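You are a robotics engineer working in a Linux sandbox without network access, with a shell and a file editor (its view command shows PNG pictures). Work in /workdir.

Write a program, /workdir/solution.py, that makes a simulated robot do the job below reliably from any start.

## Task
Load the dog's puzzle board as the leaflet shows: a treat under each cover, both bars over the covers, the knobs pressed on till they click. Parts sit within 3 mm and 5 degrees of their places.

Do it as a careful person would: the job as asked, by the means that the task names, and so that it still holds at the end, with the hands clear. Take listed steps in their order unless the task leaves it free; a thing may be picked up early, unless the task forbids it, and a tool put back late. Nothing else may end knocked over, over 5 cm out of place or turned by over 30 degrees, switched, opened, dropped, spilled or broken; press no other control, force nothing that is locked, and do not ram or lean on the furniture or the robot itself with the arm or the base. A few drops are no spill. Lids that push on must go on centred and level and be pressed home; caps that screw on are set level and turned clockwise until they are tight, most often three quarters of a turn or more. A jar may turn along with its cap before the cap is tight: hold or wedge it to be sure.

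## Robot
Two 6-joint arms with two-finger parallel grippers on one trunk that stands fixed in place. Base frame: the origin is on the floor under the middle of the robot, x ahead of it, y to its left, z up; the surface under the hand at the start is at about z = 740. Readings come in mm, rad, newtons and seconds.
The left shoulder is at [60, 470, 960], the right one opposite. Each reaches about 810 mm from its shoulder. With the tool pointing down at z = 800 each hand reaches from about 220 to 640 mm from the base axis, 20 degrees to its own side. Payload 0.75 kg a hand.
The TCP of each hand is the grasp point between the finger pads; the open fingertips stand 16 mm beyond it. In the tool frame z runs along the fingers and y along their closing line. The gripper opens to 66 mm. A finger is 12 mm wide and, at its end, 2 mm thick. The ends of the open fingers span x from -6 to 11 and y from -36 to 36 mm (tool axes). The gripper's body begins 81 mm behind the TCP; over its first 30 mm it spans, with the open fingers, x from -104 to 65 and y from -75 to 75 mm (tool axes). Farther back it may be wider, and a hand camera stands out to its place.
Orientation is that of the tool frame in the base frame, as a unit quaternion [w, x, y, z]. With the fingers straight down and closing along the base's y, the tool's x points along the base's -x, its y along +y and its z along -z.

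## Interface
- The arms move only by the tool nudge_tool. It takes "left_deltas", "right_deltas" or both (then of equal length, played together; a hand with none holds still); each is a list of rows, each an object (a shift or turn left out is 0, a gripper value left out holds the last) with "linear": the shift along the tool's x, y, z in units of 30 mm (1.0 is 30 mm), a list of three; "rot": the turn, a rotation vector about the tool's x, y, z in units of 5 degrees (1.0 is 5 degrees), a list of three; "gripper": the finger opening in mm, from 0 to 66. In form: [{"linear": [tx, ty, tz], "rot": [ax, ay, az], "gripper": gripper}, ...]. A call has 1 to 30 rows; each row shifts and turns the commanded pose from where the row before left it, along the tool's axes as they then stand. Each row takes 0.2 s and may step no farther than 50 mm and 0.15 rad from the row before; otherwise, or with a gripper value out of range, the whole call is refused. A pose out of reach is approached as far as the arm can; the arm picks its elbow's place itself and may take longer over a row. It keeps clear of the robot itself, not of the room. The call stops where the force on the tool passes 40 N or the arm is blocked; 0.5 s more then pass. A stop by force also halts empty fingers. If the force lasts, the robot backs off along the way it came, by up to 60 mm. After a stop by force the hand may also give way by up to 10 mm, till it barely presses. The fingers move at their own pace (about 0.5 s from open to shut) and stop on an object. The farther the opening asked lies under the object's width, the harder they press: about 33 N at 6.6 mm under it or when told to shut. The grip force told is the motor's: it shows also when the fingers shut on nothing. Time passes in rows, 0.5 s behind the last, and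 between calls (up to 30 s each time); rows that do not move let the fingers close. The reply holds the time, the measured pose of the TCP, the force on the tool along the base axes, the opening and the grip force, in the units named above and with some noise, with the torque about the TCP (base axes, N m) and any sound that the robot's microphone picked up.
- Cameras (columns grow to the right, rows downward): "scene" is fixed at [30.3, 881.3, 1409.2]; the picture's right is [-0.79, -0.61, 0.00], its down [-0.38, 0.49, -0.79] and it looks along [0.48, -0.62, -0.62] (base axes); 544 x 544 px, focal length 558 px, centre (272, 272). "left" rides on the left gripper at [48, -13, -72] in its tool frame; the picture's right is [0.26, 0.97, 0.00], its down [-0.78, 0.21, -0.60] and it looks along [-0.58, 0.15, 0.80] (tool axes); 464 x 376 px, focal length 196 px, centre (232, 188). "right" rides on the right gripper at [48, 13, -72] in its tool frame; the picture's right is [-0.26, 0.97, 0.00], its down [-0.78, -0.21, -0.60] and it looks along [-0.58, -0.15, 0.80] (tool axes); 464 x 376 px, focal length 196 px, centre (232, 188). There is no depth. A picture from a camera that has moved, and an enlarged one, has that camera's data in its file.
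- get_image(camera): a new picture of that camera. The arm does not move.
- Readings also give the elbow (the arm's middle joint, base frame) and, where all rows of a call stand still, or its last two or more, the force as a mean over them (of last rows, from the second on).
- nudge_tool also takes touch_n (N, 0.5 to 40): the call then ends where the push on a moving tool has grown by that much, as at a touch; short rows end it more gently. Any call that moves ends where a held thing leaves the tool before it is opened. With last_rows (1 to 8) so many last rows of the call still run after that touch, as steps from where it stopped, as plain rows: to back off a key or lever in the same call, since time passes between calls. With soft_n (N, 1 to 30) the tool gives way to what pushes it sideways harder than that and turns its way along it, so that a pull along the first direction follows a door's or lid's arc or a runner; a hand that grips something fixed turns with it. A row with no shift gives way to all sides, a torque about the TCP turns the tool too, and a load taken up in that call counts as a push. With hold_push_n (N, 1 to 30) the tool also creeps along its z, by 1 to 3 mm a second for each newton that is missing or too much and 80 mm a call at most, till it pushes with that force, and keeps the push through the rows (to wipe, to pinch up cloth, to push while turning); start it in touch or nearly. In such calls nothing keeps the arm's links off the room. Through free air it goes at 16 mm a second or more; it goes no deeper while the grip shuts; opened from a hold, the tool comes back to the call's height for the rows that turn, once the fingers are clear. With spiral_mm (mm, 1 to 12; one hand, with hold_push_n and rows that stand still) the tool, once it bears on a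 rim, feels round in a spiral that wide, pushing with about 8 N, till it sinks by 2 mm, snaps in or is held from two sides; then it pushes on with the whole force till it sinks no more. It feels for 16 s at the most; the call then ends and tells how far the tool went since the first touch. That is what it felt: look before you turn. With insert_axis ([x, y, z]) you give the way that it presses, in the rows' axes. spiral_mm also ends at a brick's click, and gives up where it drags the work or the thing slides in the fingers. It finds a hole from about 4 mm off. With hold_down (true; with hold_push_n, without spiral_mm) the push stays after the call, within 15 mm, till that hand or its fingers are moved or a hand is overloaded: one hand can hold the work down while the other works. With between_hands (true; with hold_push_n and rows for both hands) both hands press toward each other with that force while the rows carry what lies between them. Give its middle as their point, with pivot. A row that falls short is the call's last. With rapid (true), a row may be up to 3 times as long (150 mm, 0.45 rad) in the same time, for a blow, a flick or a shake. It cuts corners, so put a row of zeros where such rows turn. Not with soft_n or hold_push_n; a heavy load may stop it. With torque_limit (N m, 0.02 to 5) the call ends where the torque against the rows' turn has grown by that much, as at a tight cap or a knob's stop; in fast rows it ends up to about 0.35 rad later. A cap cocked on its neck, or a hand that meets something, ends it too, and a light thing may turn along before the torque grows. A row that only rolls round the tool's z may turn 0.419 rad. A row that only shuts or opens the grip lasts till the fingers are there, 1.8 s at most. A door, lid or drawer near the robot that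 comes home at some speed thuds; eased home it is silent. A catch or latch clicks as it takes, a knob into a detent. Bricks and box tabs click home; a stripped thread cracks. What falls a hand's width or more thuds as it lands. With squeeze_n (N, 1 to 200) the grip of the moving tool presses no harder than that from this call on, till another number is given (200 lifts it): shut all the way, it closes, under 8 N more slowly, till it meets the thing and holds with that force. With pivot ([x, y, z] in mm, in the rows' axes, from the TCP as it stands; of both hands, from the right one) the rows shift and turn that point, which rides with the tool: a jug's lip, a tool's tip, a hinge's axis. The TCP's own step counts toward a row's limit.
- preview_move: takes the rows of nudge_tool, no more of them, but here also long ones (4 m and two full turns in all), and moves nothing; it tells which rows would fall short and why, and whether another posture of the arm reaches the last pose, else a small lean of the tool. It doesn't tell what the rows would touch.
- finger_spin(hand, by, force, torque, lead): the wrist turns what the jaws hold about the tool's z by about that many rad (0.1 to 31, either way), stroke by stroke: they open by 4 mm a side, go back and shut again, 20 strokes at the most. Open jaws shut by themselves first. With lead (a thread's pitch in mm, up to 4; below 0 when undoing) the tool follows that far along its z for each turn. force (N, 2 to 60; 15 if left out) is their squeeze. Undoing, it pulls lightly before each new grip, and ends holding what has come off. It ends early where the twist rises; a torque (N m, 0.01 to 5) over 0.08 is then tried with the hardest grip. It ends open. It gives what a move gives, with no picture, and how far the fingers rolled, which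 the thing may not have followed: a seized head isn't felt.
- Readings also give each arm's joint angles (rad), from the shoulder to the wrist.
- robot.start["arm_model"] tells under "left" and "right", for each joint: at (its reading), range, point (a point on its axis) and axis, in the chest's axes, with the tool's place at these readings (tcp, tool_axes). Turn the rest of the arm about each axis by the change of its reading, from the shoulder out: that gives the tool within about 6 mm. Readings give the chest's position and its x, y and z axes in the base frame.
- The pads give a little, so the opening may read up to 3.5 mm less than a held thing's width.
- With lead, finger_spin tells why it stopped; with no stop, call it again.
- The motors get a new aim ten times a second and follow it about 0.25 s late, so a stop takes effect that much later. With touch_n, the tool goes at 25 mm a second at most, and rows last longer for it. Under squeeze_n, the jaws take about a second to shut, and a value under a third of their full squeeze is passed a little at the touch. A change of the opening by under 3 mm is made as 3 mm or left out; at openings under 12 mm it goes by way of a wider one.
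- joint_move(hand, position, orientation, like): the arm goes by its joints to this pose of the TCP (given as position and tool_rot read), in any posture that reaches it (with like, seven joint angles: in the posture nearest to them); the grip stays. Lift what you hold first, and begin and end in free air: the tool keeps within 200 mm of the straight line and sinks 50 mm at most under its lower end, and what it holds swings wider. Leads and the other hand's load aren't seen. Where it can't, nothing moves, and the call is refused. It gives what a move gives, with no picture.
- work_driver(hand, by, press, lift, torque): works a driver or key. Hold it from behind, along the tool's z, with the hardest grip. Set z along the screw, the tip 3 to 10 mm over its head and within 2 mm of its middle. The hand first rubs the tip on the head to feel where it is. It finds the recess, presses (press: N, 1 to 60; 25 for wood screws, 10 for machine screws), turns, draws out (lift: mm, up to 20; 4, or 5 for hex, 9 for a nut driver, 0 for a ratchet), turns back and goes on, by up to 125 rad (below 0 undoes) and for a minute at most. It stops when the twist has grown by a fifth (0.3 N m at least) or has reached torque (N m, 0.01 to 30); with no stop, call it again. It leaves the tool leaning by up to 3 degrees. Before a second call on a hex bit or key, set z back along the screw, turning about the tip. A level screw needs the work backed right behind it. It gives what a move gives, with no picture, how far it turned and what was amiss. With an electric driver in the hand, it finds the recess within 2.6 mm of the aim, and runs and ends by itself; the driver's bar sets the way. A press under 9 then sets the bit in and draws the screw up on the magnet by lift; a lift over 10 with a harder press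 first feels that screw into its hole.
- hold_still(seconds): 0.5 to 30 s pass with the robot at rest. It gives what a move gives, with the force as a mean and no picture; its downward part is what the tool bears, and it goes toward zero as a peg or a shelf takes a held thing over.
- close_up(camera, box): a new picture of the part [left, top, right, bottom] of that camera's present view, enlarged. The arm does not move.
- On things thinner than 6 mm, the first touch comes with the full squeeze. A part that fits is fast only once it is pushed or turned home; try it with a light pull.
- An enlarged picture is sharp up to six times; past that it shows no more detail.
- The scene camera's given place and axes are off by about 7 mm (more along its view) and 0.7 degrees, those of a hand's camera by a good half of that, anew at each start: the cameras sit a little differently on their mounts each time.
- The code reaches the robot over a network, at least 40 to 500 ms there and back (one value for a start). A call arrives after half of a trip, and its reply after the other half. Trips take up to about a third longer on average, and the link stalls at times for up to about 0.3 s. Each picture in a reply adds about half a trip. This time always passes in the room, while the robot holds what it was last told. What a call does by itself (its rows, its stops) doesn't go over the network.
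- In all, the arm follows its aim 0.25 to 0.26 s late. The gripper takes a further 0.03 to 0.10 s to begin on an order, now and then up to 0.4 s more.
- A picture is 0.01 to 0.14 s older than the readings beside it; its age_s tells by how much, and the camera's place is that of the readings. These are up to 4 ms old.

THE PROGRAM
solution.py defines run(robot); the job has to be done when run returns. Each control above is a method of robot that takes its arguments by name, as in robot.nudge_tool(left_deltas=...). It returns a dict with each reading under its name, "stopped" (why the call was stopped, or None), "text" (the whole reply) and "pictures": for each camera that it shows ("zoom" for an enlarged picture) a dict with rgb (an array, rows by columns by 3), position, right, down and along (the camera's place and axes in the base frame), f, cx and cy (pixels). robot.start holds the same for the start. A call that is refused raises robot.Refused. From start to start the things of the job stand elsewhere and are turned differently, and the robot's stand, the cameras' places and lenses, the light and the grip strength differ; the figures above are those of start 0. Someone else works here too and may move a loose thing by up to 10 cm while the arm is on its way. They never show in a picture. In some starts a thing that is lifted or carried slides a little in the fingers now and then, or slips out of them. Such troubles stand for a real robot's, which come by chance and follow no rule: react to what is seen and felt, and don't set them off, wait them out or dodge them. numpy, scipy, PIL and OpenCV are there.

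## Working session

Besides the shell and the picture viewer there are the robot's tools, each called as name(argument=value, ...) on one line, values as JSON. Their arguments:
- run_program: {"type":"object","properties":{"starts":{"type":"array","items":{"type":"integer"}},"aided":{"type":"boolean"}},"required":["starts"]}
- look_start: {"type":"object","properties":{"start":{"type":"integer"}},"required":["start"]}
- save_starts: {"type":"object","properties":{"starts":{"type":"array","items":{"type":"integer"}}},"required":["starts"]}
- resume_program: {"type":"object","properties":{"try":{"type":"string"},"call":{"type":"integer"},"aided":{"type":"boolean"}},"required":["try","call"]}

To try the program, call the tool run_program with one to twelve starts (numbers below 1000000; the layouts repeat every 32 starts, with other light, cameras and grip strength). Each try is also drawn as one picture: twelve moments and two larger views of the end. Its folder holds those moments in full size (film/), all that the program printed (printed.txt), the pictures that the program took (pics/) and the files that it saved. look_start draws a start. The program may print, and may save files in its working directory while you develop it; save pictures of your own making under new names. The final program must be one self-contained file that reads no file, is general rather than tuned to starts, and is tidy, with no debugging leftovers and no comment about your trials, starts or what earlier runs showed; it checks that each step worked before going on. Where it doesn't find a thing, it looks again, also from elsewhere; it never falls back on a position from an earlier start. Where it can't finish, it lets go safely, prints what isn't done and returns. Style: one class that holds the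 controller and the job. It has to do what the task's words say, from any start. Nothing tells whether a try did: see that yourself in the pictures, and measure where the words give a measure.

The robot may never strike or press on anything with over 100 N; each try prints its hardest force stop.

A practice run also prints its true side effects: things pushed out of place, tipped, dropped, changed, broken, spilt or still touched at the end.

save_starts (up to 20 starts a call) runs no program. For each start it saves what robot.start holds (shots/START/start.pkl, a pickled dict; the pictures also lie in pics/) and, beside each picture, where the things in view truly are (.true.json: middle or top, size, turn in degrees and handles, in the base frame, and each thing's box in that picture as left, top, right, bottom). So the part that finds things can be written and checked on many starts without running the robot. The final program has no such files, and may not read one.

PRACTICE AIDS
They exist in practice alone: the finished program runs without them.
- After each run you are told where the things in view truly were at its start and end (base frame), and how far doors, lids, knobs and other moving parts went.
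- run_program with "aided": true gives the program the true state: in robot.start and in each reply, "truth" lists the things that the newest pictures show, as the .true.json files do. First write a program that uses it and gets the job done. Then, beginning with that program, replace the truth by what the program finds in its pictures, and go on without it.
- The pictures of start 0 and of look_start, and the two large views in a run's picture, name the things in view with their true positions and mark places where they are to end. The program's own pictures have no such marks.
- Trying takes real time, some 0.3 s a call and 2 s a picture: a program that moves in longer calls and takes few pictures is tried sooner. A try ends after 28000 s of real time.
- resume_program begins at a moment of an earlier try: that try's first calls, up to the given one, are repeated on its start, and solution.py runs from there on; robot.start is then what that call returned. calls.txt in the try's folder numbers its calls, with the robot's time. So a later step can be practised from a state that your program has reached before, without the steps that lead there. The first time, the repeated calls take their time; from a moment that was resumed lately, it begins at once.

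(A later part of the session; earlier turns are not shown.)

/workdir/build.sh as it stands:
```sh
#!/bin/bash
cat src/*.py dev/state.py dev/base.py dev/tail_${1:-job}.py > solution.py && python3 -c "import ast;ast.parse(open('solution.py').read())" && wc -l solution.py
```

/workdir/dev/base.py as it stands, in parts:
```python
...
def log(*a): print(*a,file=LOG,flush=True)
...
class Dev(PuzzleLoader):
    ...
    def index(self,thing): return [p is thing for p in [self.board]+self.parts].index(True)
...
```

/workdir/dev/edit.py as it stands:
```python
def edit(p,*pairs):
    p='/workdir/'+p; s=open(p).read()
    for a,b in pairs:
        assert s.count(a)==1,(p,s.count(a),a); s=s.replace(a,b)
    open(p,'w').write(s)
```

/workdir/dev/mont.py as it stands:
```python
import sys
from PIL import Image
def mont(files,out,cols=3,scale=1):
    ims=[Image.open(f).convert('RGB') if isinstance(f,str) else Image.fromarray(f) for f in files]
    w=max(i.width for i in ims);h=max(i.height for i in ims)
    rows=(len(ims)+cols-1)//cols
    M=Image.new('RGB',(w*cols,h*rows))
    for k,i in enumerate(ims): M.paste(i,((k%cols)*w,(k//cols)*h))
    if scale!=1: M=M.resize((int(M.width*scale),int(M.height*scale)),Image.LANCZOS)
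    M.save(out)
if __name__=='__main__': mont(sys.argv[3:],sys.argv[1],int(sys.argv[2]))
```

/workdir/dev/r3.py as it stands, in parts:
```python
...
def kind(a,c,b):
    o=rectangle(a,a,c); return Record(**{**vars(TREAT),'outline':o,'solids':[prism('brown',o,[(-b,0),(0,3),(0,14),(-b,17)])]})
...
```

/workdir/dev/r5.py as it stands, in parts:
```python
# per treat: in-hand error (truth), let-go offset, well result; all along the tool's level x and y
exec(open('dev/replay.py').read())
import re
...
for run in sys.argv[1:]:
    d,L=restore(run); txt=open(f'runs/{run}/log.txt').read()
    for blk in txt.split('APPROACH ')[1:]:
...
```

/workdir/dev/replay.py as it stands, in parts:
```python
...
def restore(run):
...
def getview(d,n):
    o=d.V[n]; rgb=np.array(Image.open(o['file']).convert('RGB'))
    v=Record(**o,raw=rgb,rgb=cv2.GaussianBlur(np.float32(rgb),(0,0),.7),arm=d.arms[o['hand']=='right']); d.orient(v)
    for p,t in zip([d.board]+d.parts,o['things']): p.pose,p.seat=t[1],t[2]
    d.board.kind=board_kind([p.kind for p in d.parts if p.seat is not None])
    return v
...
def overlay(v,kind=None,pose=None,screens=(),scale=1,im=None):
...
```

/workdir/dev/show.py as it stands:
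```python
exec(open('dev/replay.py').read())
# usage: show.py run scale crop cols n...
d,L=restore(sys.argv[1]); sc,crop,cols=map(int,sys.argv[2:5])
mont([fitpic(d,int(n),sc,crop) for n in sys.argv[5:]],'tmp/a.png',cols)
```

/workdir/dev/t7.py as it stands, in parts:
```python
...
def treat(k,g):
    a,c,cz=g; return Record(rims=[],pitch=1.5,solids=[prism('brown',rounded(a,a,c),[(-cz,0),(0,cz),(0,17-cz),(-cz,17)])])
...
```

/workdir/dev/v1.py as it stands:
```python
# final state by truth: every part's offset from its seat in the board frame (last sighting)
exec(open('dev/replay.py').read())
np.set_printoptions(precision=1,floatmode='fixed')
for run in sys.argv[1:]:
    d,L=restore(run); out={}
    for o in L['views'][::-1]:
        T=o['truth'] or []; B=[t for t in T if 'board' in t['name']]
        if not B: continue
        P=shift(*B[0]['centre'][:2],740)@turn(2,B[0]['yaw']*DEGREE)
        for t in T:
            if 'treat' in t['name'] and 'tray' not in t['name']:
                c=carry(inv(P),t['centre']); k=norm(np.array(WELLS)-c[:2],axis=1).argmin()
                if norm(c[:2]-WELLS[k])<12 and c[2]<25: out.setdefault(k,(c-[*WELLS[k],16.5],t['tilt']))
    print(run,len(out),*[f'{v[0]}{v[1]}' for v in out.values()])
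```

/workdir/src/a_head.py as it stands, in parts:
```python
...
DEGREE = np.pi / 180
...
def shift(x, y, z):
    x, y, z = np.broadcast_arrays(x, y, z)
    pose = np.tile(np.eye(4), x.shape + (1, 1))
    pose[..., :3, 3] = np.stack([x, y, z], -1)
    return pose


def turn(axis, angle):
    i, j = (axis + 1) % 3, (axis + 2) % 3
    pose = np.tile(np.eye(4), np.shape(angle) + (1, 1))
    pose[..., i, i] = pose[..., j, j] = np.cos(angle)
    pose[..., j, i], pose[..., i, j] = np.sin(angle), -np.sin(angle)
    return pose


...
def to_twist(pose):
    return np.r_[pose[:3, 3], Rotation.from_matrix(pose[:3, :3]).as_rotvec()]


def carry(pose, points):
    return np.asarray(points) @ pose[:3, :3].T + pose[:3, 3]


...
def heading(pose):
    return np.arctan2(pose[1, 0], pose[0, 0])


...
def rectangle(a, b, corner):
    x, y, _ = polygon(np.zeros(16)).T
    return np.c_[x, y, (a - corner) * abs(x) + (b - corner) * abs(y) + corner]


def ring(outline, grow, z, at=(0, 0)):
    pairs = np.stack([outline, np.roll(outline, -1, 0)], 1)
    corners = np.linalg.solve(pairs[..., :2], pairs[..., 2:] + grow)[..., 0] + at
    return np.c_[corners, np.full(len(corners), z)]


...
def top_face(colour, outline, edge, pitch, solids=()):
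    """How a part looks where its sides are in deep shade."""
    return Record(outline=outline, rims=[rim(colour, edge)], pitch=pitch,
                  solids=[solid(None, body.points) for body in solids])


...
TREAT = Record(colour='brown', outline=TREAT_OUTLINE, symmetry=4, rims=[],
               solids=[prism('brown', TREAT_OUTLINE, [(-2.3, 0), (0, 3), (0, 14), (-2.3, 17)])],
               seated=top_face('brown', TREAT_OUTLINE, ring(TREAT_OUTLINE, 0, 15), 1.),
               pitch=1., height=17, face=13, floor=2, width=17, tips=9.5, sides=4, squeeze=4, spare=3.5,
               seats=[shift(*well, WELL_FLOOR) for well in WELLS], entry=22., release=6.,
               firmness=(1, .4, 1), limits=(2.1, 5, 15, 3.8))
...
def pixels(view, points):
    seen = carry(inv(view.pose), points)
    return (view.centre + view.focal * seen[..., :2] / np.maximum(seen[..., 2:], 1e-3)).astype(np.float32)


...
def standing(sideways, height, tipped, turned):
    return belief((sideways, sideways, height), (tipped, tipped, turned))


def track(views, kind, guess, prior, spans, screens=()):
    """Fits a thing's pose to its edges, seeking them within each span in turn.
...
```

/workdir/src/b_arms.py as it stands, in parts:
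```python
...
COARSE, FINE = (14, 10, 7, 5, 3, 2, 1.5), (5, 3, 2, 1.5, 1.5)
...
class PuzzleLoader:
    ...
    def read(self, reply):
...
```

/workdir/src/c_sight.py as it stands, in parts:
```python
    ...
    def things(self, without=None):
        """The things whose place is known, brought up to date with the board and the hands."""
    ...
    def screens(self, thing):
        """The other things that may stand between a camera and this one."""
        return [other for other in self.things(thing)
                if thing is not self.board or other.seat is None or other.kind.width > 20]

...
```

run_program(starts=[7,8,13], aided=true)

```text
start 7: the program ran to its end; ended at 901 s after 417 calls; force stops 0; side effects: none; picture: runs/026_start7/film.png
truly, at the start (base frame, mm): puzzle board middle [465.0, -26.0, 775.0], turned 0.0 degrees; dog treat middle [607.0, -399.0, 752.0], turned -109.0 degrees; dog treat middle [586.0, -442.0, 752.0], turned -128.0 degrees; dog treat middle [650.0, -420.0, 752.0], turned -112.0 degrees; dog treat middle [629.0, -463.0, 752.0], turned -101.0 degrees; dog treat middle [693.0, -441.0, 752.0], turned -121.0 degrees; dog treat middle [672.0, -484.0, 752.0], turned -106.0 degrees; round cover middle [454.0, 149.0, 759.0], turned -130.0 degrees; square cover middle [553.0, 445.0, 759.0], turned 101.0 degrees; triangle cover middle [690.0, 241.0, 759.0], turned 176.0 degrees; hexagon cover middle [318.0, 206.0, 759.0], turned -17.0 degrees; oval cover middle [604.0, 190.0, 759.0], turned -98.0 degrees; pentagon cover middle [420.0, 416.0, 759.0], turned 161.0 degrees; lock bar middle [494.0, -192.0, 747.0], turned -179.0 degrees; lock bar middle [427.0, -309.0, 747.0], turned -176.0 degrees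; lock knob middle [509.0, 304.0, 753.0], turned -66.0 degrees
truly, at the end (base frame, mm): puzzle board middle [374.0, -2.0, 775.0], turned -11.0 degrees; dog treat middle [607.0, -399.0, 752.0], turned -109.0 degrees; dog treat middle [262.0, -29.0, 757.0], turned -13.0 degrees; dog treat middle [650.0, -420.0, 752.0], turned -112.0 degrees; dog treat middle [629.0, -463.0, 752.0], turned -101.0 degrees; dog treat middle [693.0, -441.0, 752.0], turned -121.0 degrees; dog treat middle [672.0, -484.0, 752.0], turned -106.0 degrees; round cover middle [454.0, 149.0, 759.0], turned -130.0 degrees; square cover middle [553.0, 445.0, 759.0], turned 101.0 degrees; triangle cover middle [690.0, 241.0, 759.0], turned 176.0 degrees; hexagon cover middle [318.0, 206.0, 759.0], turned -17.0 degrees; oval cover middle [604.0, 190.0, 759.0], turned -98.0 degrees; pentagon cover middle [420.0, 416.0, 759.0], turned 161.0 degrees; lock bar middle [494.0, -192.0, 747.0], turned -179.0 degrees; lock bar middle [427.0, -309.0, 747.0], turned -176.0 degrees; lock knob middle [509.0, 304.0, 753.0], turned -66.0 degrees
Setback: the treat does not sit right.
Setback: the treat does not sit right.
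Setback: the treat does not sit right.
Setback: the treat does not sit right.
Setback: the treat does not sit right.
Setback: the treat does not sit right.
Setback: the treat does not sit right.
Setback: the treat does not sit right.
Setback: the treat does not sit right.
Setback: the treat does not sit right.
Setback: the treat does not sit right.
Setback: the treat does not sit right.
Setback: the treat does not sit right.
Setback: the treat does not sit right.
Setback: the treat does not sit right.
Setback: the treat does not sit right.
Setback: the treat does not sit right.
Setback: the treat does not sit right.
Setback: the treat does not sit right.
Setback: the treat does not sit right.
Setback: the treat does not sit right.
Setback: the treat does not sit right.
Setback: the treat does not sit right.
Setback: the treat does not sit right.
Setback: the treat does not sit right.
Setback: the treat does not sit right.
Setback: the treat does not sit right.
Setback: the treat does not sit right.
Setback: the treat does not sit right.
Setback: the treat does not sit right.
Not fitted: treat, treat, treat, treat, treat, treat, round cover, square cover, triangle cover, pentagon cover, oval cover, hexagon cover, bar, bar, knob, knob.

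start 8: the program ran to its end; ended at 953 s after 479 calls; force stops 0; side effects: none; picture: runs/026_start8/film.png
truly, at the start (base frame, mm): puzzle board middle [373.0, 99.0, 775.0], turned 90.0 degrees; dog treat middle [496.0, -217.0, 752.0], turned -82.0 degrees; dog treat middle [496.0, -265.0, 752.0], turned -101.0 degrees; dog treat middle [544.0, -216.0, 752.0], turned -85.0 degrees; dog treat middle [544.0, -264.0, 752.0], turned -74.0 degrees; dog treat middle [592.0, -216.0, 752.0], turned -94.0 degrees; dog treat middle [592.0, -264.0, 752.0], turned -79.0 degrees; round cover middle [370.0, 333.0, 759.0], turned 67.0 degrees; square cover middle [527.0, 560.0, 759.0], turned -78.0 degrees; triangle cover middle [565.0, 35.0, 759.0], turned 99.0 degrees; hexagon cover middle [495.0, 354.0, 759.0], turned -82.0 degrees; oval cover middle [641.0, 112.0, 759.0], turned -86.0 degrees; pentagon cover middle [622.0, 461.0, 759.0], turned -156.0 degrees; lock bar middle [536.0, -93.0, 747.0], turned 2.0 degrees; lock bar middle [555.0, -150.0, 747.0], turned -180.0 degrees; lock knob middle [726.0, 416.0, 753.0], turned -56.0 degrees
truly, at the end (base frame, mm): puzzle board middle [278.0, -2.0, 775.0], turned 91.0 degrees; dog treat middle [496.0, -217.0, 752.0], turned -82.0 degrees; dog treat middle [496.0, -265.0, 752.0], turned -101.0 degrees; dog treat middle [544.0, -216.0, 752.0], turned -85.0 degrees; dog treat middle [592.0, -216.0, 752.0], turned -94.0 degrees; dog treat middle [592.0, -264.0, 752.0], turned -79.0 degrees; round cover middle [370.0, 333.0, 759.0], turned 67.0 degrees; square cover middle [527.0, 560.0, 759.0], turned -78.0 degrees; triangle cover middle [565.0, 35.0, 759.0], turned 99.0 degrees; hexagon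 cover middle [495.0, 354.0, 759.0], turned -82.0 degrees; oval cover middle [641.0, 112.0, 759.0], turned -86.0 degrees; pentagon cover middle [622.0, 461.0, 759.0], turned -156.0 degrees; lock bar middle [536.0, -93.0, 747.0], turned 2.0 degrees; lock bar middle [555.0, -150.0, 747.0], turned -180.0 degrees; lock knob middle [726.0, 416.0, 753.0], turned -56.0 degrees; lock knob middle [401.0, 454.0, 753.0], turned -153.0 degrees
Setback: the treat does not sit right.
Setback: the treat does not sit right.
Setback: the treat does not sit right.
Setback: the treat does not sit right.
Setback: the treat does not sit right.
Setback: the treat does not sit right.
Setback: the treat does not sit right.
Setback: the treat does not sit right.
Setback: the treat does not sit right.
Setback: the treat does not sit right.
Setback: the treat does not sit right.
Setback: the treat does not sit right.
Setback: the treat does not sit right.
Setback: the treat does not sit right.
Setback: the treat does not sit right.
Setback: the treat does not sit right.
Setback: the treat does not sit right.
Setback: the treat does not sit right.
Setback: the treat does not sit right.
Setback: the treat does not sit right.
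Setback: the treat does not sit right.
Setback: the treat does not sit right.
Setback: the treat does not sit right.
Setback: the treat does not sit right.
Setback: the treat does not sit right.
Setback: the treat does not sit right.
Setback: the treat does not sit right.
Setback: the treat does not sit right.
Setback: the treat does not sit right.
Setback: the treat does not sit right.
Not fitted: treat, treat, treat, treat, treat, treat, round cover, square cover, triangle cover, pentagon cover, oval cover, hexagon cover, bar, bar, knob, knob.

start 13: the program ran to its end; ended at 792 s after 413 calls; force stops 0; side effects: none; picture: runs/026_start13/film.png
truly, at the start (base frame, mm): puzzle board middle [489.0, 40.0, 775.0], turned -164.0 degrees; dog treat middle [398.0, -347.0, 752.0], turned -112.0 degrees; dog treat middle [375.0, -389.0, 752.0], turned -131.0 degrees; dog treat middle [440.0, -371.0, 752.0], turned -115.0 degrees; dog treat middle [417.0, -413.0, 752.0], turned -104.0 degrees; dog treat middle [482.0, -394.0, 752.0], turned -124.0 degrees; dog treat middle [459.0, -436.0, 752.0], turned -109.0 degrees; round cover middle [777.0, 332.0, 759.0], turned 47.0 degrees; square cover middle [712.0, 495.0, 759.0], turned 10.0 degrees; triangle cover middle [484.0, 364.0, 759.0], turned -19.0 degrees; hexagon cover middle [427.0, 253.0, 759.0], turned 35.0 degrees; oval cover middle [624.0, 342.0, 759.0], turned -63.0 degrees; pentagon cover middle [521.0, 510.0, 759.0], turned 1.0 degrees; lock bar middle [553.0, -185.0, 747.0], turned -8.0 degrees; lock bar middle [509.0, -252.0, 747.0], turned 179.0 degrees; lock knob middle [648.0, 243.0, 753.0], turned -113.0 degrees
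truly, at the end (base frame, mm): puzzle board middle [348.0, 9.0, 775.0], turned -179.0 degrees; dog treat middle [398.0, -347.0, 752.0], turned -112.0 degrees; dog treat middle [375.0, -389.0, 752.0], turned -131.0 degrees; dog treat middle [440.0, -371.0, 752.0], turned -115.0 degrees; dog treat middle [417.0, -413.0, 752.0], turned -104.0 degrees; dog treat middle [482.0, -394.0, 752.0], turned -124.0 degrees; dog treat middle [241.0, -42.0, 757.0], turned -3.0 degrees; round cover middle [777.0, 332.0, 759.0], turned 47.0 degrees; square cover middle [712.0, 495.0, 759.0], turned 10.0 degrees; triangle cover middle [484.0, 364.0, 759.0], turned -19.0 degrees; hexagon cover middle [427.0, 253.0, 759.0], turned 35.0 degrees; oval cover middle [624.0, 342.0, 759.0], turned -63.0 degrees; pentagon cover middle [521.0, 510.0, 759.0], turned 1.0 degrees; lock bar middle [553.0, -185.0, 747.0], turned -8.0 degrees; lock bar middle [509.0, -252.0, 747.0], turned 179.0 degrees; lock knob middle [648.0, 243.0, 753.0], turned -113.0 degrees
Setback: the treat does not sit right.
Setback: the treat does not sit right.
Setback: the treat does not sit right.
Setback: the treat does not sit right.
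Setback: the treat does not sit right.
Setback: the treat does not sit right.
Setback: the treat does not sit right.
Setback: the treat does not sit right.
Setback: the treat does not sit right.
Setback: the treat does not sit right.
Setback: the treat does not sit right.
Setback: the treat does not sit right.
Setback: the treat does not sit right.
Setback: the treat does not sit right.
Setback: the treat does not sit right.
Setback: the treat does not sit right.
Setback: the treat does not sit right.
Setback: the treat does not sit right.
Setback: the treat does not sit right.
Setback: the treat does not sit right.
Setback: the treat does not sit right.
Setback: the treat does not sit right.
Setback: the treat does not sit right.
Setback: the treat does not sit right.
Setback: the treat does not sit right.
Setback: the treat does not sit right.
Setback: the treat does not sit right.
Setback: the treat does not sit right.
Setback: the treat does not sit right.
Setback: the treat does not sit right.
Not fitted: treat, treat, treat, treat, treat, treat, round cover, square cover, triangle cover, pentagon cover, oval cover, hexagon cover, bar, bar, knob, knob.
```

```bash
cd /workdir && grep -E "refit treat|CENTRE|HOVER|WELL|SETBACK" runs/026_start13/log.txt | head -14; grep -A22 CENTRE runs/026_start13/log.txt | head -30
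```

```text
   [82] refit treat True score 1.00 share 1.34 n1 moved [  0.4   3.9  -0.6   0.0  -0.0 -12.2] z 1.3
   [84] refit treat True score 1.00 share 1.34 n1 moved [-0.1 -0.3  0.5 -0.0  0.1 -0.6] z 1.9
[105] CENTRE [106.0  46.0] [ 2.5 -3.1  0.0  0.0  0.0  4.8]
   HOVER right lean 0
   [122] refit treat False score 0.00 share 0.00 n2 moved [ 0.0  0.0  0.0  0.0 -0.0  0.0] z 7.6
[122] SETBACK the treat does not sit right
   [124] WELL [106.0  46.0] score 1.00 share 1.00 [ 1.8  3.1 -0.6 -0.1 -0.1 -9.6]
   [132] refit treat False score 0.00 share 0.00 n2 moved [ 0.0  0.0  0.0 -0.0 -0.0 -0.0] z 7.5
[132] SETBACK the treat does not sit right
   [134] WELL [106.0  46.0] score 1.00 share 1.00 [ 1.4  3.1 -0.7 -0.1 -0.1 -7.3]
   [142] refit treat False score 0.00 share 0.00 n2 moved [ 0.0  0.0  0.0 -0.0 -0.0 -0.0] z 7.5
[142] SETBACK the treat does not sit right
   [144] WELL [106.0  46.0] score 0.78 share 0.78 [ 2.1  2.9 -0.8 -0.2 -0.0 -0.1]
   [146] WELL [106.0  46.0] score 0.97 share 0.97 [ 2.3  2.4 -0.6  0.0  0.0 -6.6]
[105] CENTRE [106.0  46.0] [ 2.5 -3.1  0.0  0.0  0.0  4.8]
      [106] glide right to [254.1 -34.1 818.5] miss [-1.5  1.5 -0.3] q [ 1.2  0.6  1.5 -0.0  1.0 -0.1]
      [107] grip 0 -> 0.0 25.2 moved [-0.0 -0.0 -0.5]
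   [108] refit board True score 0.89 share 0.62 n1 moved [-0.1  0.4 -0.4  0.0 -0.0 -0.2] z -0.4
      [109] trim [-1.9  1.4 -9.3  0.0  0.3 -0.1] -> [ 1.8  2.2  2.5  0.6 -0.8 -0.4] F [-2.0 -2.0  1.0]
      [110] trim [ 1.8  2.2 -8.1  0.6 -0.8 -0.4] -> [-0.0  1.3  0.2  0.6 -0.4  0.3] F [-1.0 -4.0  1.0]
      [111] trim [-0.0  1.3 -7.9  0.6 -0.4  0.3] -> [-0.1 -2.8 -2.6 -0.4 -0.4 -0.2] F [ 0.0 -1.0  1.0]
      [112] trim [-0.1 -2.8 -2.6 -0.4 -0.4 -0.2] -> [-0.3  0.6  0.9  0.4 -0.4  0.2] F [-0.0 -1.0  2.0]
   HOVER right lean 0
      [113] trim [ -0.3   0.6 -10.1   0.4  -0.4   0.2] -> [-0.5  0.0 -2.3  0.5 -0.3  0.1] F [-1.0 -3.0  8.0]
      [114] trim [-2.2 -1.7  0.1 -0.5  0.5 -3.4] -> [-1.0 -0.9 -0.0 -0.3  0.0 -0.1] F [-0.0 -0.0  4.0]
      [115] trim [-1.4 -1.2  0.1 -0.3  0.3 -1.1] -> [-0.4 -0.7  0.2 -0.3 -0.1  0.1] F [-1.0 -1.0  4.0]
      [116] trim [-0.7 -0.8  0.0 -0.2  0.2 -0.3] -> [-0.0  0.3 -0.1  0.1  0.0  0.1] F [0.0 1.0 6.0]
      [117] glide right to [252.4 -36.6 811.7] miss [-0.4  0.9 -4.1] q [ 1.2  0.6  1.5 -0.0  1.0 -0.0]
      [118] glide right to [247.2 -27.1 854.7] miss [ 0.8 -0.5 -0.4] q [ 1.2  0.6  1.4 -0.0  1.3 -0.9]
      [119] grip 66 -> 65.8 0.1 moved [0.0 0.0 0.0]
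   [120] refit board True score 0.87 share 0.98 n2 moved [ 0.3 -0.2 -0.6  0.1  0.1  0.1] z -0.6
      [121] glide right to [259.7 -32.7 857.0] miss [-2.4 -1.4 -6.6] q [ 1.2  0.6  1.3 -0.0  1.3  0.9]
   [122] refit board True score 0.94 share 1.58 n1 moved [-0.2  0.1 -0.5  0.1 -0.0  0.0] z -0.5
   [122] refit treat False score 0.00 share 0.00 n2 moved [ 0.0  0.0  0.0  0.0 -0.0  0.0] z 7.6
   RESULT treat [ 0.0  0.0  0.0  0.0 -0.0  0.0] 0.00
[122] SETBACK the treat does not sit right
[122] SEARCH treat [248.8 -40.7 748.7] 0
```

```bash
cd /workdir && python3 - <<'E'
exec(open('dev/edit.py').read())
edit('src/c_sight.py',
('''        return [other for other in self.things(thing)
                if thing is not self.board or other.seat is None or other.kind.width > 20]''',
'''        others = self.things(thing)
        if thing is self.board:
            return [other for other in others if other.seat is None or other.kind.width > 20]
        return others[1:] if thing.kind is TREAT else others'''))
E
./build.sh coax
```

```text
1605 solution.py
```

run_program(starts=[7,8,13], aided=true)

```text
start 7: the program ran to its end; ended at 948 s after 490 calls; force stops 0; side effects: none; picture: runs/027_start7/film.png
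truly, at the start (base frame, mm): puzzle board middle [465.0, -26.0, 775.0], turned 0.0 degrees; dog treat middle [607.0, -399.0, 752.0], turned -109.0 degrees; dog treat middle [586.0, -442.0, 752.0], turned -128.0 degrees; dog treat middle [650.0, -420.0, 752.0], turned -112.0 degrees; dog treat middle [629.0, -463.0, 752.0], turned -101.0 degrees; dog treat middle [693.0, -441.0, 752.0], turned -121.0 degrees; dog treat middle [672.0, -484.0, 752.0], turned -106.0 degrees; round cover middle [454.0, 149.0, 759.0], turned -130.0 degrees; square cover middle [553.0, 445.0, 759.0], turned 101.0 degrees; triangle cover middle [690.0, 241.0, 759.0], turned 176.0 degrees; hexagon cover middle [318.0, 206.0, 759.0], turned -17.0 degrees; oval cover middle [604.0, 190.0, 759.0], turned -98.0 degrees; pentagon cover middle [420.0, 416.0, 759.0], turned 161.0 degrees; lock bar middle [494.0, -192.0, 747.0], turned -179.0 degrees; lock bar middle [427.0, -309.0, 747.0], turned -176.0 degrees; lock knob middle [509.0, 304.0, 753.0], turned -66.0 degrees
truly, at the end (base frame, mm): puzzle board middle [371.0, -1.0, 775.0], turned -11.0 degrees; dog treat middle [331.0, -38.0, 757.0], turned -11.0 degrees; dog treat middle [486.0, 25.0, 757.0], turned -13.0 degrees; dog treat middle [411.0, 39.0, 757.0], turned -11.0 degrees; round cover middle [454.0, 149.0, 759.0], turned -130.0 degrees; square cover middle [553.0, 445.0, 759.0], turned 101.0 degrees; triangle cover middle [690.0, 241.0, 759.0], turned 176.0 degrees; hexagon cover middle [318.0, 206.0, 759.0], turned -17.0 degrees; oval cover middle [604.0, 190.0, 759.0], turned -98.0 degrees; pentagon cover middle [420.0, 416.0, 759.0], turned 161.0 degrees; lock bar middle [494.0, -192.0, 747.0], turned -179.0 degrees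; lock bar middle [427.0, -309.0, 747.0], turned -176.0 degrees; lock knob middle [509.0, 304.0, 753.0], turned -66.0 degrees; lock knob middle [624.0, 317.0, 753.0], turned -143.0 degrees; treat tray middle [639.0, -441.0, 746.0], turned -116.0 degrees
Not fitted: round cover, square cover, triangle cover, pentagon cover, oval cover, hexagon cover, bar, bar, knob, knob.

start 8: the program ran to its end; ended at 1007 s after 557 calls; force stops 1, the hardest at 40 N; side effects: none; picture: runs/027_start8/film.png
truly, at the start (base frame, mm): puzzle board middle [373.0, 99.0, 775.0], turned 90.0 degrees; dog treat middle [496.0, -217.0, 752.0], turned -82.0 degrees; dog treat middle [496.0, -265.0, 752.0], turned -101.0 degrees; dog treat middle [544.0, -216.0, 752.0], turned -85.0 degrees; dog treat middle [544.0, -264.0, 752.0], turned -74.0 degrees; dog treat middle [592.0, -216.0, 752.0], turned -94.0 degrees; dog treat middle [592.0, -264.0, 752.0], turned -79.0 degrees; round cover middle [370.0, 333.0, 759.0], turned 67.0 degrees; square cover middle [527.0, 560.0, 759.0], turned -78.0 degrees; triangle cover middle [565.0, 35.0, 759.0], turned 99.0 degrees; hexagon cover middle [495.0, 354.0, 759.0], turned -82.0 degrees; oval cover middle [641.0, 112.0, 759.0], turned -86.0 degrees; pentagon cover middle [622.0, 461.0, 759.0], turned -156.0 degrees; lock bar middle [536.0, -93.0, 747.0], turned 2.0 degrees; lock bar middle [555.0, -150.0, 747.0], turned -180.0 degrees; lock knob middle [726.0, 416.0, 753.0], turned -56.0 degrees
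truly, at the end (base frame, mm): puzzle board middle [302.0, 13.0, 775.0], turned 76.0 degrees; dog treat middle [337.0, -26.0, 757.0], turned -14.0 degrees; dog treat middle [264.0, 55.0, 757.0], turned -13.0 degrees; dog treat middle [247.0, -21.0, 757.0], turned -11.0 degrees; dog treat middle [282.0, 128.0, 757.0], turned -15.0 degrees; dog treat middle [356.0, 49.0, 757.0], turned -15.0 degrees; round cover middle [370.0, 333.0, 759.0], turned 67.0 degrees; square cover middle [527.0, 560.0, 759.0], turned -78.0 degrees; triangle cover middle [565.0, 35.0, 759.0], turned 99.0 degrees; hexagon cover middle [495.0, 354.0, 759.0], turned -82.0 degrees; oval cover middle [641.0, 112.0, 759.0], turned -86.0 degrees; pentagon cover middle [622.0, 461.0, 759.0], turned -156.0 degrees; lock bar middle [536.0, -93.0, 747.0], turned 2.0 degrees; lock bar middle [555.0, -150.0, 747.0], turned -180.0 degrees; lock knob middle [726.0, 416.0, 753.0], turned -56.0 degrees; lock knob middle [401.0, 454.0, 753.0], turned -153.0 degrees
Setback: the left arm was stopped: stopped in row 18 (left hand): the force on the tool passed its limit at 40 N (the readings are from after the stop); the commanded pose is now the measured one.
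Not fitted: round cover, square cover, triangle cover, pentagon cover, oval cover, hexagon cover, bar, bar, knob, knob.

start 13: the program ran to its end; ended at 821 s after 477 calls; force stops 0; side effects: none; picture: runs/027_start13/film.png
truly, at the start (base frame, mm): puzzle board middle [489.0, 40.0, 775.0], turned -164.0 degrees; dog treat middle [398.0, -347.0, 752.0], turned -112.0 degrees; dog treat middle [375.0, -389.0, 752.0], turned -131.0 degrees; dog treat middle [440.0, -371.0, 752.0], turned -115.0 degrees; dog treat middle [417.0, -413.0, 752.0], turned -104.0 degrees; dog treat middle [482.0, -394.0, 752.0], turned -124.0 degrees; dog treat middle [459.0, -436.0, 752.0], turned -109.0 degrees; round cover middle [777.0, 332.0, 759.0], turned 47.0 degrees; square cover middle [712.0, 495.0, 759.0], turned 10.0 degrees; triangle cover middle [484.0, 364.0, 759.0], turned -19.0 degrees; hexagon cover middle [427.0, 253.0, 759.0], turned 35.0 degrees; oval cover middle [624.0, 342.0, 759.0], turned -63.0 degrees; pentagon cover middle [521.0, 510.0, 759.0], turned 1.0 degrees; lock bar middle [553.0, -185.0, 747.0], turned -8.0 degrees; lock bar middle [509.0, -252.0, 747.0], turned 179.0 degrees; lock knob middle [648.0, 243.0, 753.0], turned -113.0 degrees
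truly, at the end (base frame, mm): puzzle board middle [349.0, 10.0, 775.0], turned -179.0 degrees; dog treat middle [379.0, 59.0, 757.0], turned -92.0 degrees; dog treat middle [454.0, 55.0, 757.0], turned -178.0 degrees; dog treat middle [319.0, -38.0, 757.0], turned 1.0 degrees; dog treat middle [302.0, 54.0, 757.0], turned -89.0 degrees; dog treat middle [396.0, -36.0, 757.0], turned -91.0 degrees; dog treat middle [246.0, -38.0, 757.0], turned -1.0 degrees; round cover middle [777.0, 332.0, 759.0], turned 47.0 degrees; square cover middle [712.0, 495.0, 759.0], turned 10.0 degrees; triangle cover middle [484.0, 364.0, 759.0], turned -19.0 degrees; hexagon cover middle [427.0, 253.0, 759.0], turned 35.0 degrees; oval cover middle [624.0, 342.0, 759.0], turned -63.0 degrees; pentagon cover middle [521.0, 510.0, 759.0], turned 1.0 degrees; lock bar middle [553.0, -185.0, 747.0], turned -8.0 degrees; lock bar middle [509.0, -252.0, 747.0], turned 179.0 degrees; lock knob middle [648.0, 243.0, 753.0], turned -113.0 degrees
Not fitted: round cover, square cover, triangle cover, pentagon cover, oval cover, hexagon cover, bar, bar, knob, knob.
```

```bash
cd /workdir && for s in 7 8 13; do echo == $s; grep -E "SPOIL|RESULT|HOVER|SETBACK|SEARCH" runs/027_start$s/log.txt | cut -c1-100 | tr '\n' ' ' | sed 's/SPOIL/\n/g; s/RESULT treat//g; s/HOVER//g; s/  */ /g'; echo; done; python3 dev/v1.py 027_start7 027_start8 027_start13; grep -B14 -A6 "SETBACK" runs/027_start8/log.txt | cut -c1-200
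```

```text
== 7

 left lean 0 [-2.5 -0.2 -0.8 0.9 -0.8 -1.8] 0.93 left lean 0 [-1.8 1.3 -0.6 0.2 -1.4 -2.1] 0.86 left lean 0 [-0.8 -1.0 -0.8 -1.4 0.8 -3.3] 0.98 
 right lean 0 [ 1.9 3.1 1.6 -1.6 2.8 -1.3] 0.94 right lean 0 [ 1.1 1.7 1.5 -2.5 1.7 -1.8] 0.88 
 right lean 0 [ 2.2 -0.3 2.2 -0.3 3.6 -3.1] 0.86 right lean 0 [ 1.0 -0.5 1.6 -0.4 1.9 -0.8] 0.87 
 left lean 0 [-2.1 -0.7 -1.1 -1.0 -0.3 -1.9] 0.86 left lean 0 [ 1.1 2.2 -0.3 1.4 3.0 1.6] 0.93 left lean 0 [ 0.5 -1.0 -0.6 -1.1 -1.3 -0.5] 0.90 
 left lean 0 [ 0.8 3.9 0.1 0.5 3.1 -5.2] 0.95 left lean 0 [ 0.4 3.2 -0.2 -0.9 3.8 -2.3] 0.93 left lean 0 [ 0.5 -1.3 -0.6 -0.6 -1.9 -0.1] 0.90 
 left lean 10 [ 1.2 -0.9 -0.3 4.7 -0.7 -2.6] 0.88 
== 8
[89] SETBACK the left arm was stopped: stopped in row 18 (left hand): the force on the tool passed i 
 right lean 0 [-1.7 1.6 1.3 -0.8 2.5 -3.2] 0.91 right lean 0 [-0.3 3.8 0.9 1.6 -0.7 0.8] 0.95 right lean 0 [ 0.3 -0.5 0.4 -1.0 0.9 4.6] 0.86 right lean 0 [0.0 0.0 0.0 1.6 0.4 6.0] 0.93 right lean 0 [ 0.9 -1.5 -0.1 1.8 3.0 7.5] 0.90 right lean 0 [ 0.3 -0.8 -0.2 0.7 -0.8 3.7] 0.86 
 right lean 0 [ 1.2 3.3 1.4 -1.2 1.9 -0.3] 0.90 right lean 0 [-0.5 2.0 0.5 -0.5 3.0 -0.2] 0.95 
 right lean 0 [ 1.9 1.0 0.6 0.5 2.4 -5.3] 0.91 right lean 0 [-0.4 -0.5 0.7 0.8 2.2 -1.0] 0.90 
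 left lean 0 [-2.7 -1.5 -1.3 -0.9 -0.7 3.1] 0.96 left lean 0 [ 1.5 0.4 -0.6 -0.1 0.0 1.8] 0.98 
 left lean 0 [-1.7 3.0 -0.8 -2.0 0.8 -1.8] 0.96 left lean 0 [ 0.7 1.7 0.1 0.1 1.7 -0.8] 0.97 
 left lean 0 [ 5.6 -0.2 -0.5 0.7 1.4 -2.6] 0.94 left lean 0 [-0.1 0.3 -0.3 -0.0 1.8 -2.0] 0.95 
== 13

 right lean 0 [-1.9 1.9 0.5 0.8 0.7 -8.8] 0.95 right lean 0 [ 0.0 0.2 0.6 0.8 0.8 -7.1] 0.88 right lean 0 [ 2.4 -1.9 0.4 4.8 3.4 -14.1] 0.97 right lean 0 [ 1.9 -1.3 0.2 4.2 5.1 -3.3] 0.91 right lean 0 [-0.4 -1.6 0.0 -1.4 2.1 -2.0] 0.88 
 right lean 0 [ 2.4 -1.1 0.3 -1.2 4.9 0.2] 0.88 right lean 0 [-0.8 1.1 0.0 -2.5 1.0 0.1] 0.84 
 right lean 0 [ 4.6 0.3 0.4 -5.7 -0.2 -2.3] 0.86 right lean 0 [ 0.2 -0.6 0.3 -3.7 -0.7 -2.6] 0.86 
 left lean 0 [-2.8 -2.1 -0.6 0.7 -0.7 0.8] 0.84 left lean 0 [-0.7 -0.7 -0.3 -0.6 1.4 1.6] 0.94 
 left lean 0 [ 0.8 1.5 -0.3 -6.5 -0.6 -3.1] 0.91 
 left lean 5 [ 2.5 -0.1 -0.1 -0.6 5.8 2.3] 0.88 left lean 5 [ 1.6 0.2 -0.6 1.8 2.8 1.8] 0.86 
027_start7 6 [-2.2  2.0  0.5]0 [0.8 0.1 0.5]0 [1.3 0.3 0.5]0 [0.2 2.0 0.5]0 [1.9 1.5 0.5]0 [1.6 0.9 0.5]0
027_start8 6 [0.6 2.6 0.5]0 [ 1.2 -0.7  0.5]0 [1.6 1.0 0.5]0 [-0.3 -0.9  0.5]0 [0.7 1.2 0.5]0 [2.0 2.3 0.5]0
027_start13 6 [-0.9 -2.5  0.5]0 [0.2 2.8 0.5]0 [0.8 1.5 0.5]0 [0.2 1.2 0.5]0 [-0.2  0.8  0.5]0 [-2.2  0.2  0.5]0
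      [78] grip 66 -> 65.7 0.0 moved [-0.6  0.1  1.5]
   [79] refit board True score 0.96 share 1.74 n1 moved [ 0.9 -6.1 -0.3 -0.0  0.1  1.4] z -0.3
DRAG board [306.3 123.5 740.5] 87 133 (array([-108.1,  -47.5]), array([-66.3,  -2.4]), array([312.1,  75.5]), 84)
[79] APPROACH board left at [306.3 123.5 740.5] 87 tilt 0 lean 0 gap 0 t 217.7
      [80] glide left to [348.0  13.1 856.2] miss [-0.1  0.3  0.9] q [-1.0  0.8  1.1  0.1  1.3 -0.0]
      [81] grip 0 -> 0.0 21.4 moved [ 1.1 -1.4 -0.3]
   [82] refit board True score 0.88 share 0.45 n1 moved [ 0.5 -1.0 -0.5  0.0 -0.1 -0.1] z -0.5
      [83] glide left to [349.0  13.4 810.6] miss [-0.1 -1.0  1.3] q [-1.0  0.8  1.1  0.1  1.2 -0.0]
   [84] refit board True score 0.90 share 0.32 n1 moved [ 0.3  0.1 -0.6  0.1 -0.1 -0.0] z -0.6
      [85] trim [ -0.5  -1.0 -10.6  -0.2   0.3   0.0] -> [ 0.9  0.4  0.4  0.1 -0.3  0.0] F [-0.0 -1.0  2.0]
      [86] trim [  0.9   0.4 -10.4   0.1  -0.3   0.0] -> [ 0.5 -1.8  1.4 -0.5 -0.4 -0.3] F [-3.0  3.0  1.0]
      [87] trim [ 0.5 -1.8 -9.0 -0.5 -0.4 -0.3] -> [ 0.3 -0.4  0.6 -0.2 -0.4 -0.0] F [-1.0  3.0  1.0]
   arrived [ 0.4 -0.0  0.6  0.2  0.4 -0.0]
   [88] TEXT stopped in row 18 (left hand): the force on the tool passed its limit at 40 N (the readings are from after the stop) | 
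[89] SETBACK the left arm was stopped: stopped in row 18 (left hand): the force on the tool passed its limit at 40 N (the readings are from after the stop); the commanded pose is now the measured one
      [90] glide left to [286.3  48.2 980.2] miss [ 0.9 -0.1 -0.1] q [-1.1  0.5  1.1  0.1  1.7 -1.0]
      [91] grip 66 -> 65.9 0.1 moved [-0.4  0.7  0.1]
   [92] refit board True score 0.96 share 1.74 n1 moved [ 4.9 -5.4 -0.2  0.0  0.1  1.5] z -0.2
DRAG board [318.1  79.7 740.6] 85 98 (array([-103.9,  -47.2]), array([-96.5,  17.6]), array([311.9,   6.4]), 78)
[92] APPROACH board right at [318.1  79.7 740.6] 85 tilt 0 lean 0 gap 0 t 240.6
      [93] glide left to [ 341.0  541.7 1060.0] miss [-0.6  1.7 -0.1] q [ 0.2 -0.2  1.8  0.1  1.6  0.0]
```

```bash
cd /workdir && sed -n 80,95p runs/027_start8/calls.txt; grep -E "DRAG|APPROACH board" runs/027_start8/log.txt runs/026_start8/log.txt | cut -c1-220; python3 dev/show.py 027_start8 1 0 2 79 82 84 92
```

```text
80 221.5 s nudge_tool
81 223.2 s nudge_tool
82 223.3 s get_image
83 225.2 s nudge_tool
84 225.4 s get_image
85 227.1 s nudge_tool
86 228.6 s nudge_tool
87 230.1 s nudge_tool
88 234.3 s nudge_tool
89 235.2 s joint_move
90 239.3 s nudge_tool
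91 240.6 s nudge_tool
92 240.7 s get_image
93 245.8 s nudge_tool
94 252.1 s nudge_tool
95 253.4 s nudge_tool
runs/027_start8/log.txt:DRAG board [385.0  96.8 740.8] 89 141 (array([-31.5, -47.4]), array([ 26.4, 104.5]), array([300.2, 123.1]), 86)
runs/027_start8/log.txt:[63] APPROACH board left at [385.0  96.8 740.8] 89 tilt 0 lean 2 gap 0 t 156.7
runs/027_start8/log.txt:DRAG board [306.3 123.5 740.5] 87 133 (array([-108.1,  -47.5]), array([-66.3,  -2.4]), array([312.1,  75.5]), 84)
runs/027_start8/log.txt:[79] APPROACH board left at [306.3 123.5 740.5] 87 tilt 0 lean 0 gap 0 t 217.7
runs/027_start8/log.txt:DRAG board [318.1  79.7 740.6] 85 98 (array([-103.9,  -47.2]), array([-96.5,  17.6]), array([311.9,   6.4]), 78)
runs/027_start8/log.txt:[92] APPROACH board right at [318.1  79.7 740.6] 85 tilt 0 lean 0 gap 0 t 240.6
runs/027_start8/log.txt:DRAG board [312.3  12.2 741.1] 76 51 None
runs/026_start8/log.txt:DRAG board [385.0  96.5 741.1] 90 140 (array([-48.1,  44.6]), array([43.3, 76.7]), array([331.1, 123.5]), 80)
runs/026_start8/log.txt:[62] APPROACH board left at [385.0  96.5 741.1] 90 tilt 0 lean 0 gap 0 t 157.1
runs/026_start8/log.txt:DRAG board [337.7 121.9 740.6] 78 145 (array([-107.5,  -47.6]), array([-47.3,   3.6]), array([334.7,  93.8]), 76)
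runs/026_start8/log.txt:[77] APPROACH board left at [337.7 121.9 740.6] 78 tilt 0 lean 2 gap 0 t 216.3
runs/026_start8/log.txt:DRAG board [341.7  95.7 740.6] 78 123 (array([-47.8,  44.3]), array([-22.0,  42.9]), array([313.5,  86.7]), 77)
runs/026_start8/log.txt:[91] APPROACH board left at [341.7  95.7 740.6] 78 tilt 0 lean 0 gap 0 t 240.7
runs/026_start8/log.txt:DRAG board [326.2  91.1 740.8] 77 113 (array([28.3, 44.1]), array([-48.1,   1.6]), array([320.6,  64.3]), 80)
runs/026_start8/log.txt:[106] APPROACH board left at [326.2  91.1 740.8] 77 tilt 0 lean 0 gap 0 t 265.8
runs/026_start8/log.txt:DRAG board [325.1  64.6 740.7] 79 89 (array([28.2, 44.4]), array([-102.3,   35.9]), array([286.6,  -5.2]), 90)
runs/026_start8/log.txt:[121] APPROACH board left at [325.1  64.6 740.7] 79 tilt 0 lean 0 gap 0 t 290.2
runs/026_start8/log.txt:DRAG board [290.0  -5.2 741.0] 90 41 None
```

View /workdir/tmp/a.png

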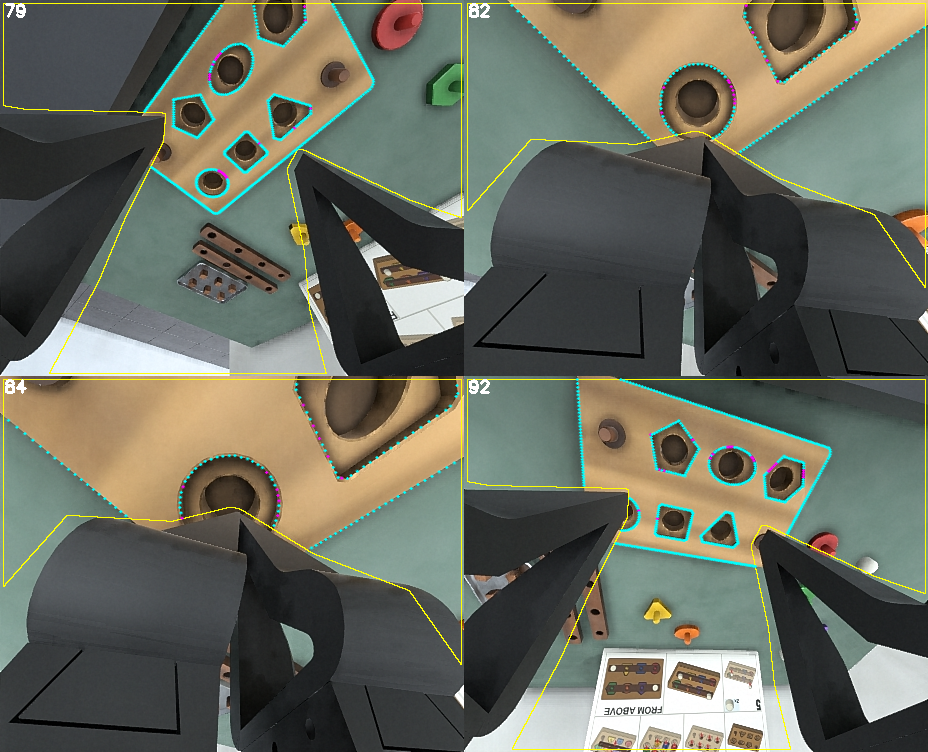

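```bash
cd /workdir && cat > dev/w2.py <<'E'
exec(open('dev/replay.py').read())
import re
np.set_printoptions(precision=1,floatmode='fixed',sign=' ')
R={}; ims=[]
def variant(z,grow,corner=3):
    O=rectangle(8.6+grow,8.6+grow,corner); return top_face('brown',O,ring(O,0,z),1.)
V={'old':(TREAT.seated,standing(5,4,6,8)),'firm':(TREAT.seated,standing(5,.7,.5,15)),'z14':(variant(14,0),standing(5,.7,.5,15)),'z16':(variant(16,-.4),standing(5,.7,.5,15)),'z17':(variant(17,-1.2),standing(5,.7,.5,15)),
   'c4':(variant(15,0,4.5),standing(5,.7,.5,15)),'c2':(variant(15,-.3,2),standing(5,.7,.5,15)),'small':(variant(15,-.4),standing(5,.7,.5,15))}
for run in sys.argv[1:]:
    d,L=restore(run); txt=open(f'runs/{run}/log.txt').read()
    for n in map(int,re.findall(r'\[(\d+)\] refit treat.*\n.*RESULT',txt)):
        ns=sorted(d.V); a=getview(d,ns[ns.index(n)-1]); b=getview(d,n)
        Ba,Bb=a.fits[0][2],b.fits[0][2]; a.pose=Bb@inv(Ba)@a.pose; seat=b.fits[1][1]
        tr=[]
        for v in (a,b):
            B=[t for t in v.truth if 'board' in t['name']]
            if not B: continue
            P=shift(*B[0]['centre'][:2],740)@turn(2,heading(Bb))@inv(Bb)@seat
            C=[np.r_[carry(inv(P),t['centre'])[:2],(t['yaw']-heading(seat)/DEGREE+45)%90-45] for t in v.truth if 'dog treat' in t['name']]
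            c=min(C,key=lambda c:norm(c[:2]),default=None)
            if c is not None and norm(c[:2])<9: tr=c
        if not len(tr): continue
        out=[]
        for name,(kind,prior) in V.items():
            f=max((track([a,b],kind,seat,prior,s) for s in (FINE,COARSE)),key=lambda f:f.score); o=to_twist(inv(seat)@f.pose)
            e=np.r_[o[:2],o[5]/DEGREE]-tr; R.setdefault(name,[]).append(np.r_[e,f.score,o[2]]); 
            if name in('old','firm'): out+=[e]
            if name=='firm' and len(ims)<60:
                for v in (a,b):
                    im=overlay(v,kind,f.pose,scale=5); c=np.int32(pixels(v,carry(f.pose,[0,0,15]))*5); ims.append(im[c[1]-90:c[1]+90,c[0]-90:c[0]+90])
        print(run[4:],n,'true',tr,*out)
np.set_printoptions(precision=2)
for k,r in R.items(): r=np.array(r); print(k,r.mean(0),r.std(0))
mont(ims[::3]+ims[1::3][:4],'tmp/a.png',6)
E
python3 dev/w2.py 027_start7 027_start8 027_start13
```

```text
start7 118 true [-3.6 -0.7 -2.7] [ 1.0  0.5  0.9] [ 0.9  0.3  0.5]
start7 134 true [-2.8  0.5 -2.7] [ 1.0  0.8  0.7] [ 0.7  0.7  0.4]
start7 150 true [-1.4 -1.2 -3.7] [ 0.6  0.2  0.5] [ 0.8  0.6  0.2]
start7 192 true [ 2.7  3.2  0.2] [-0.8 -0.2 -1.5] [-0.0  0.1 -1.3]
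start7 211 true [ 1.9  2.0  0.2] [-0.8 -0.3 -2.0] [-0.3  0.3 -2.3]
start7 255 true [ 4.4 -1.0 -2.8] [-2.2  0.7 -0.3] [-1.2  0.6 -2.2]
start7 277 true [ 2.2 -0.4 -0.8] [-1.2 -0.0 -0.1] [-0.6 -0.2  0.9]
start7 317 true [-2.0 -0.6  0.2] [-0.2 -0.1 -2.1] [-0.2  0.2 -2.1]
start7 337 true [ 1.6  2.2  1.2] [-0.5  0.1  0.4] [ 0.2 -0.2  0.6]
start7 352 true [ 0.2 -1.2  0.2] [ 0.3  0.2 -0.7] [ 0.0  0.5 -0.6]
start7 405 true [ 2.0  3.9 -2.7] [-1.3  0.0 -2.5] [-0.6 -0.1 -3.0]
start7 425 true [ 2.0  3.9 -1.7] [-1.6 -0.7 -0.5] [-0.7 -0.5 -0.6]
start7 444 true [ 0.8 -0.4  0.3] [-0.4 -0.9 -0.3] [-0.9 -0.7 -0.3]
start7 489 true [ 1.7 -1.8 -1.9] [-0.5  0.9 -0.7] [-0.6 -0.1 -0.7]
start8 152 true [-1.7  2.1 -3.3] [ 0.1 -0.5  0.2] [ 0.8 -0.3 -0.7]
start8 169 true [-1.3  4.2  4.7] [ 0.9 -0.4 -3.9] [ 0.8 -0.7 -3.9]
start8 189 true [-0.1 -0.6  5.7] [ 0.4  0.1 -1.1] [ 0.6  0.3  0.0]
start8 207 true [-0.3  0.4  5.7] [ 0.3 -0.3  0.3] [ 0.4 -0.7  1.5]
start8 225 true [ 1.2 -1.3  5.7] [-0.2 -0.1  1.7] [ 0.6 -0.6  2.7]
start8 249 true [-1.1 -0.9  2.7] [ 1.3  0.1  0.9] [ 1.2 -0.1  1.6]
start8 286 true [ 1.1  4.0 -0.3] [ 0.1 -0.6  0.1] [ 0.5 -0.4  0.1]
start8 306 true [-0.5  2.5 -0.3] [ 0.1 -0.5  0.1] [ 0.8 -0.5  0.6]
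start8 346 true [ 2.7  1.2 -4.3] [-0.8 -0.2 -0.8] [-0.2 -0.3 -1.4]
start8 364 true [ 0.0 -0.5 -0.2] [-0.4  0.1 -0.7] [ 0.2 -0.1 -0.6]
start8 413 true [-3.8 -1.5  3.8] [ 1.1 -0.0 -0.7] [ 0.9  0.3 -0.2]
start8 431 true [ 0.8  0.7  0.8] [ 0.7 -0.2  1.0] [ 0.7 -0.2  1.2]
start8 477 true [-1.7  4.4 -2.1] [-0.1 -1.4  0.2] [ 0.2 -0.9 -0.1]
start8 496 true [ 1.0  2.0 -1.1] [-0.3 -0.3  0.3] [ 0.1 -0.3  0.5]
start8 539 true [ 5.3 -0.2 -3.2] [ 0.3  0.0  0.6] [ 0.7 -0.1  0.3]
start8 556 true [ 0.9  0.8 -1.2] [-1.0 -0.5 -0.8] [-0.5 -0.5 -0.5]
start13 118 true [ -3.3   1.3 -10.4] [ 1.5  0.7  1.4] [ 1.6  0.3  0.5]
start13 137 true [-1.4 -0.7 -8.3] [ 1.4  0.9  1.2] [ 1.6  0.6  1.1]
start13 156 true [  1.7  -3.7 -13.4] [ 0.8  1.8 -0.7] [ 1.4  0.5 -1.3]
start13 176 true [ 1.6 -3.7 -2.4] [ 0.3  2.4 -0.9] [ 1.5  1.2 -0.6]
start13 192 true [-1.4 -2.7 -1.3] [ 0.9  1.1 -0.7] [ 1.4  1.4 -0.7]
start13 234 true [ 3.2 -1.7  0.7] [-0.7  0.7 -0.5] [ 0.4  0.9  0.4]
start13 250 true [-1.8  1.3  0.6] [ 1.0 -0.2 -0.5] [ 1.2  0.4 -0.4]
start13 290 true [ 5.7  1.6 -2.4] [-1.1 -1.3  0.1] [-1.1  0.1  0.9]
start13 308 true [ 0.7 -0.3 -1.4] [-0.5 -0.3 -1.2] [-0.6  0.5 -1.9]
start13 350 true [-3.8 -3.7  1.7] [ 0.9  1.6 -0.8] [ 0.7  1.5 -0.7]
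start13 366 true [-0.7 -1.7  0.7] [-0.0  1.0  1.0] [ 0.3  1.2  1.4]
start13 409 true [ 0.4  2.8 -2.4] [ 0.3 -1.3 -0.6] [ 0.3  0.3 -1.2]
start13 456 true [ 2.8  0.3  2.6] [-0.3 -0.4 -0.3] [ 1.0 -0.3  0.1]
start13 476 true [ 2.1 -0.6  1.4] [-0.4  0.7  0.4] [ 0.2  0.2 -0.3]
old [ 0.01  0.08 -0.29  0.91  0.11] [ 0.84  0.78  1.06  0.04  0.78]
firm [ 0.34  0.12 -0.28  0.90 -0.01] [ 0.74  0.57  1.25  0.04  0.20]
z14 [ 0.38  0.10 -0.22  0.90  0.24] [ 0.73  0.59  1.32  0.05  0.17]
z16 [ 0.33  0.10 -0.12  0.87  0.23] [ 0.74  0.57  0.95  0.06  0.14]
z17 [ 0.07  0.04  0.32  0.56  0.31] [ 0.91  0.76  2.53  0.07  0.08]
c4 [ 0.34  0.12 -0.28  0.90  0.15] [ 0.72  0.57  1.07  0.05  0.18]
c2 [ 0.38  0.08  0.09  0.88  0.28] [ 0.73  0.58  1.32  0.05  0.13]
small [ 0.38  0.04 -0.11  0.87  0.43] [ 0.73  0.58  1.15  0.06  0.10]
```

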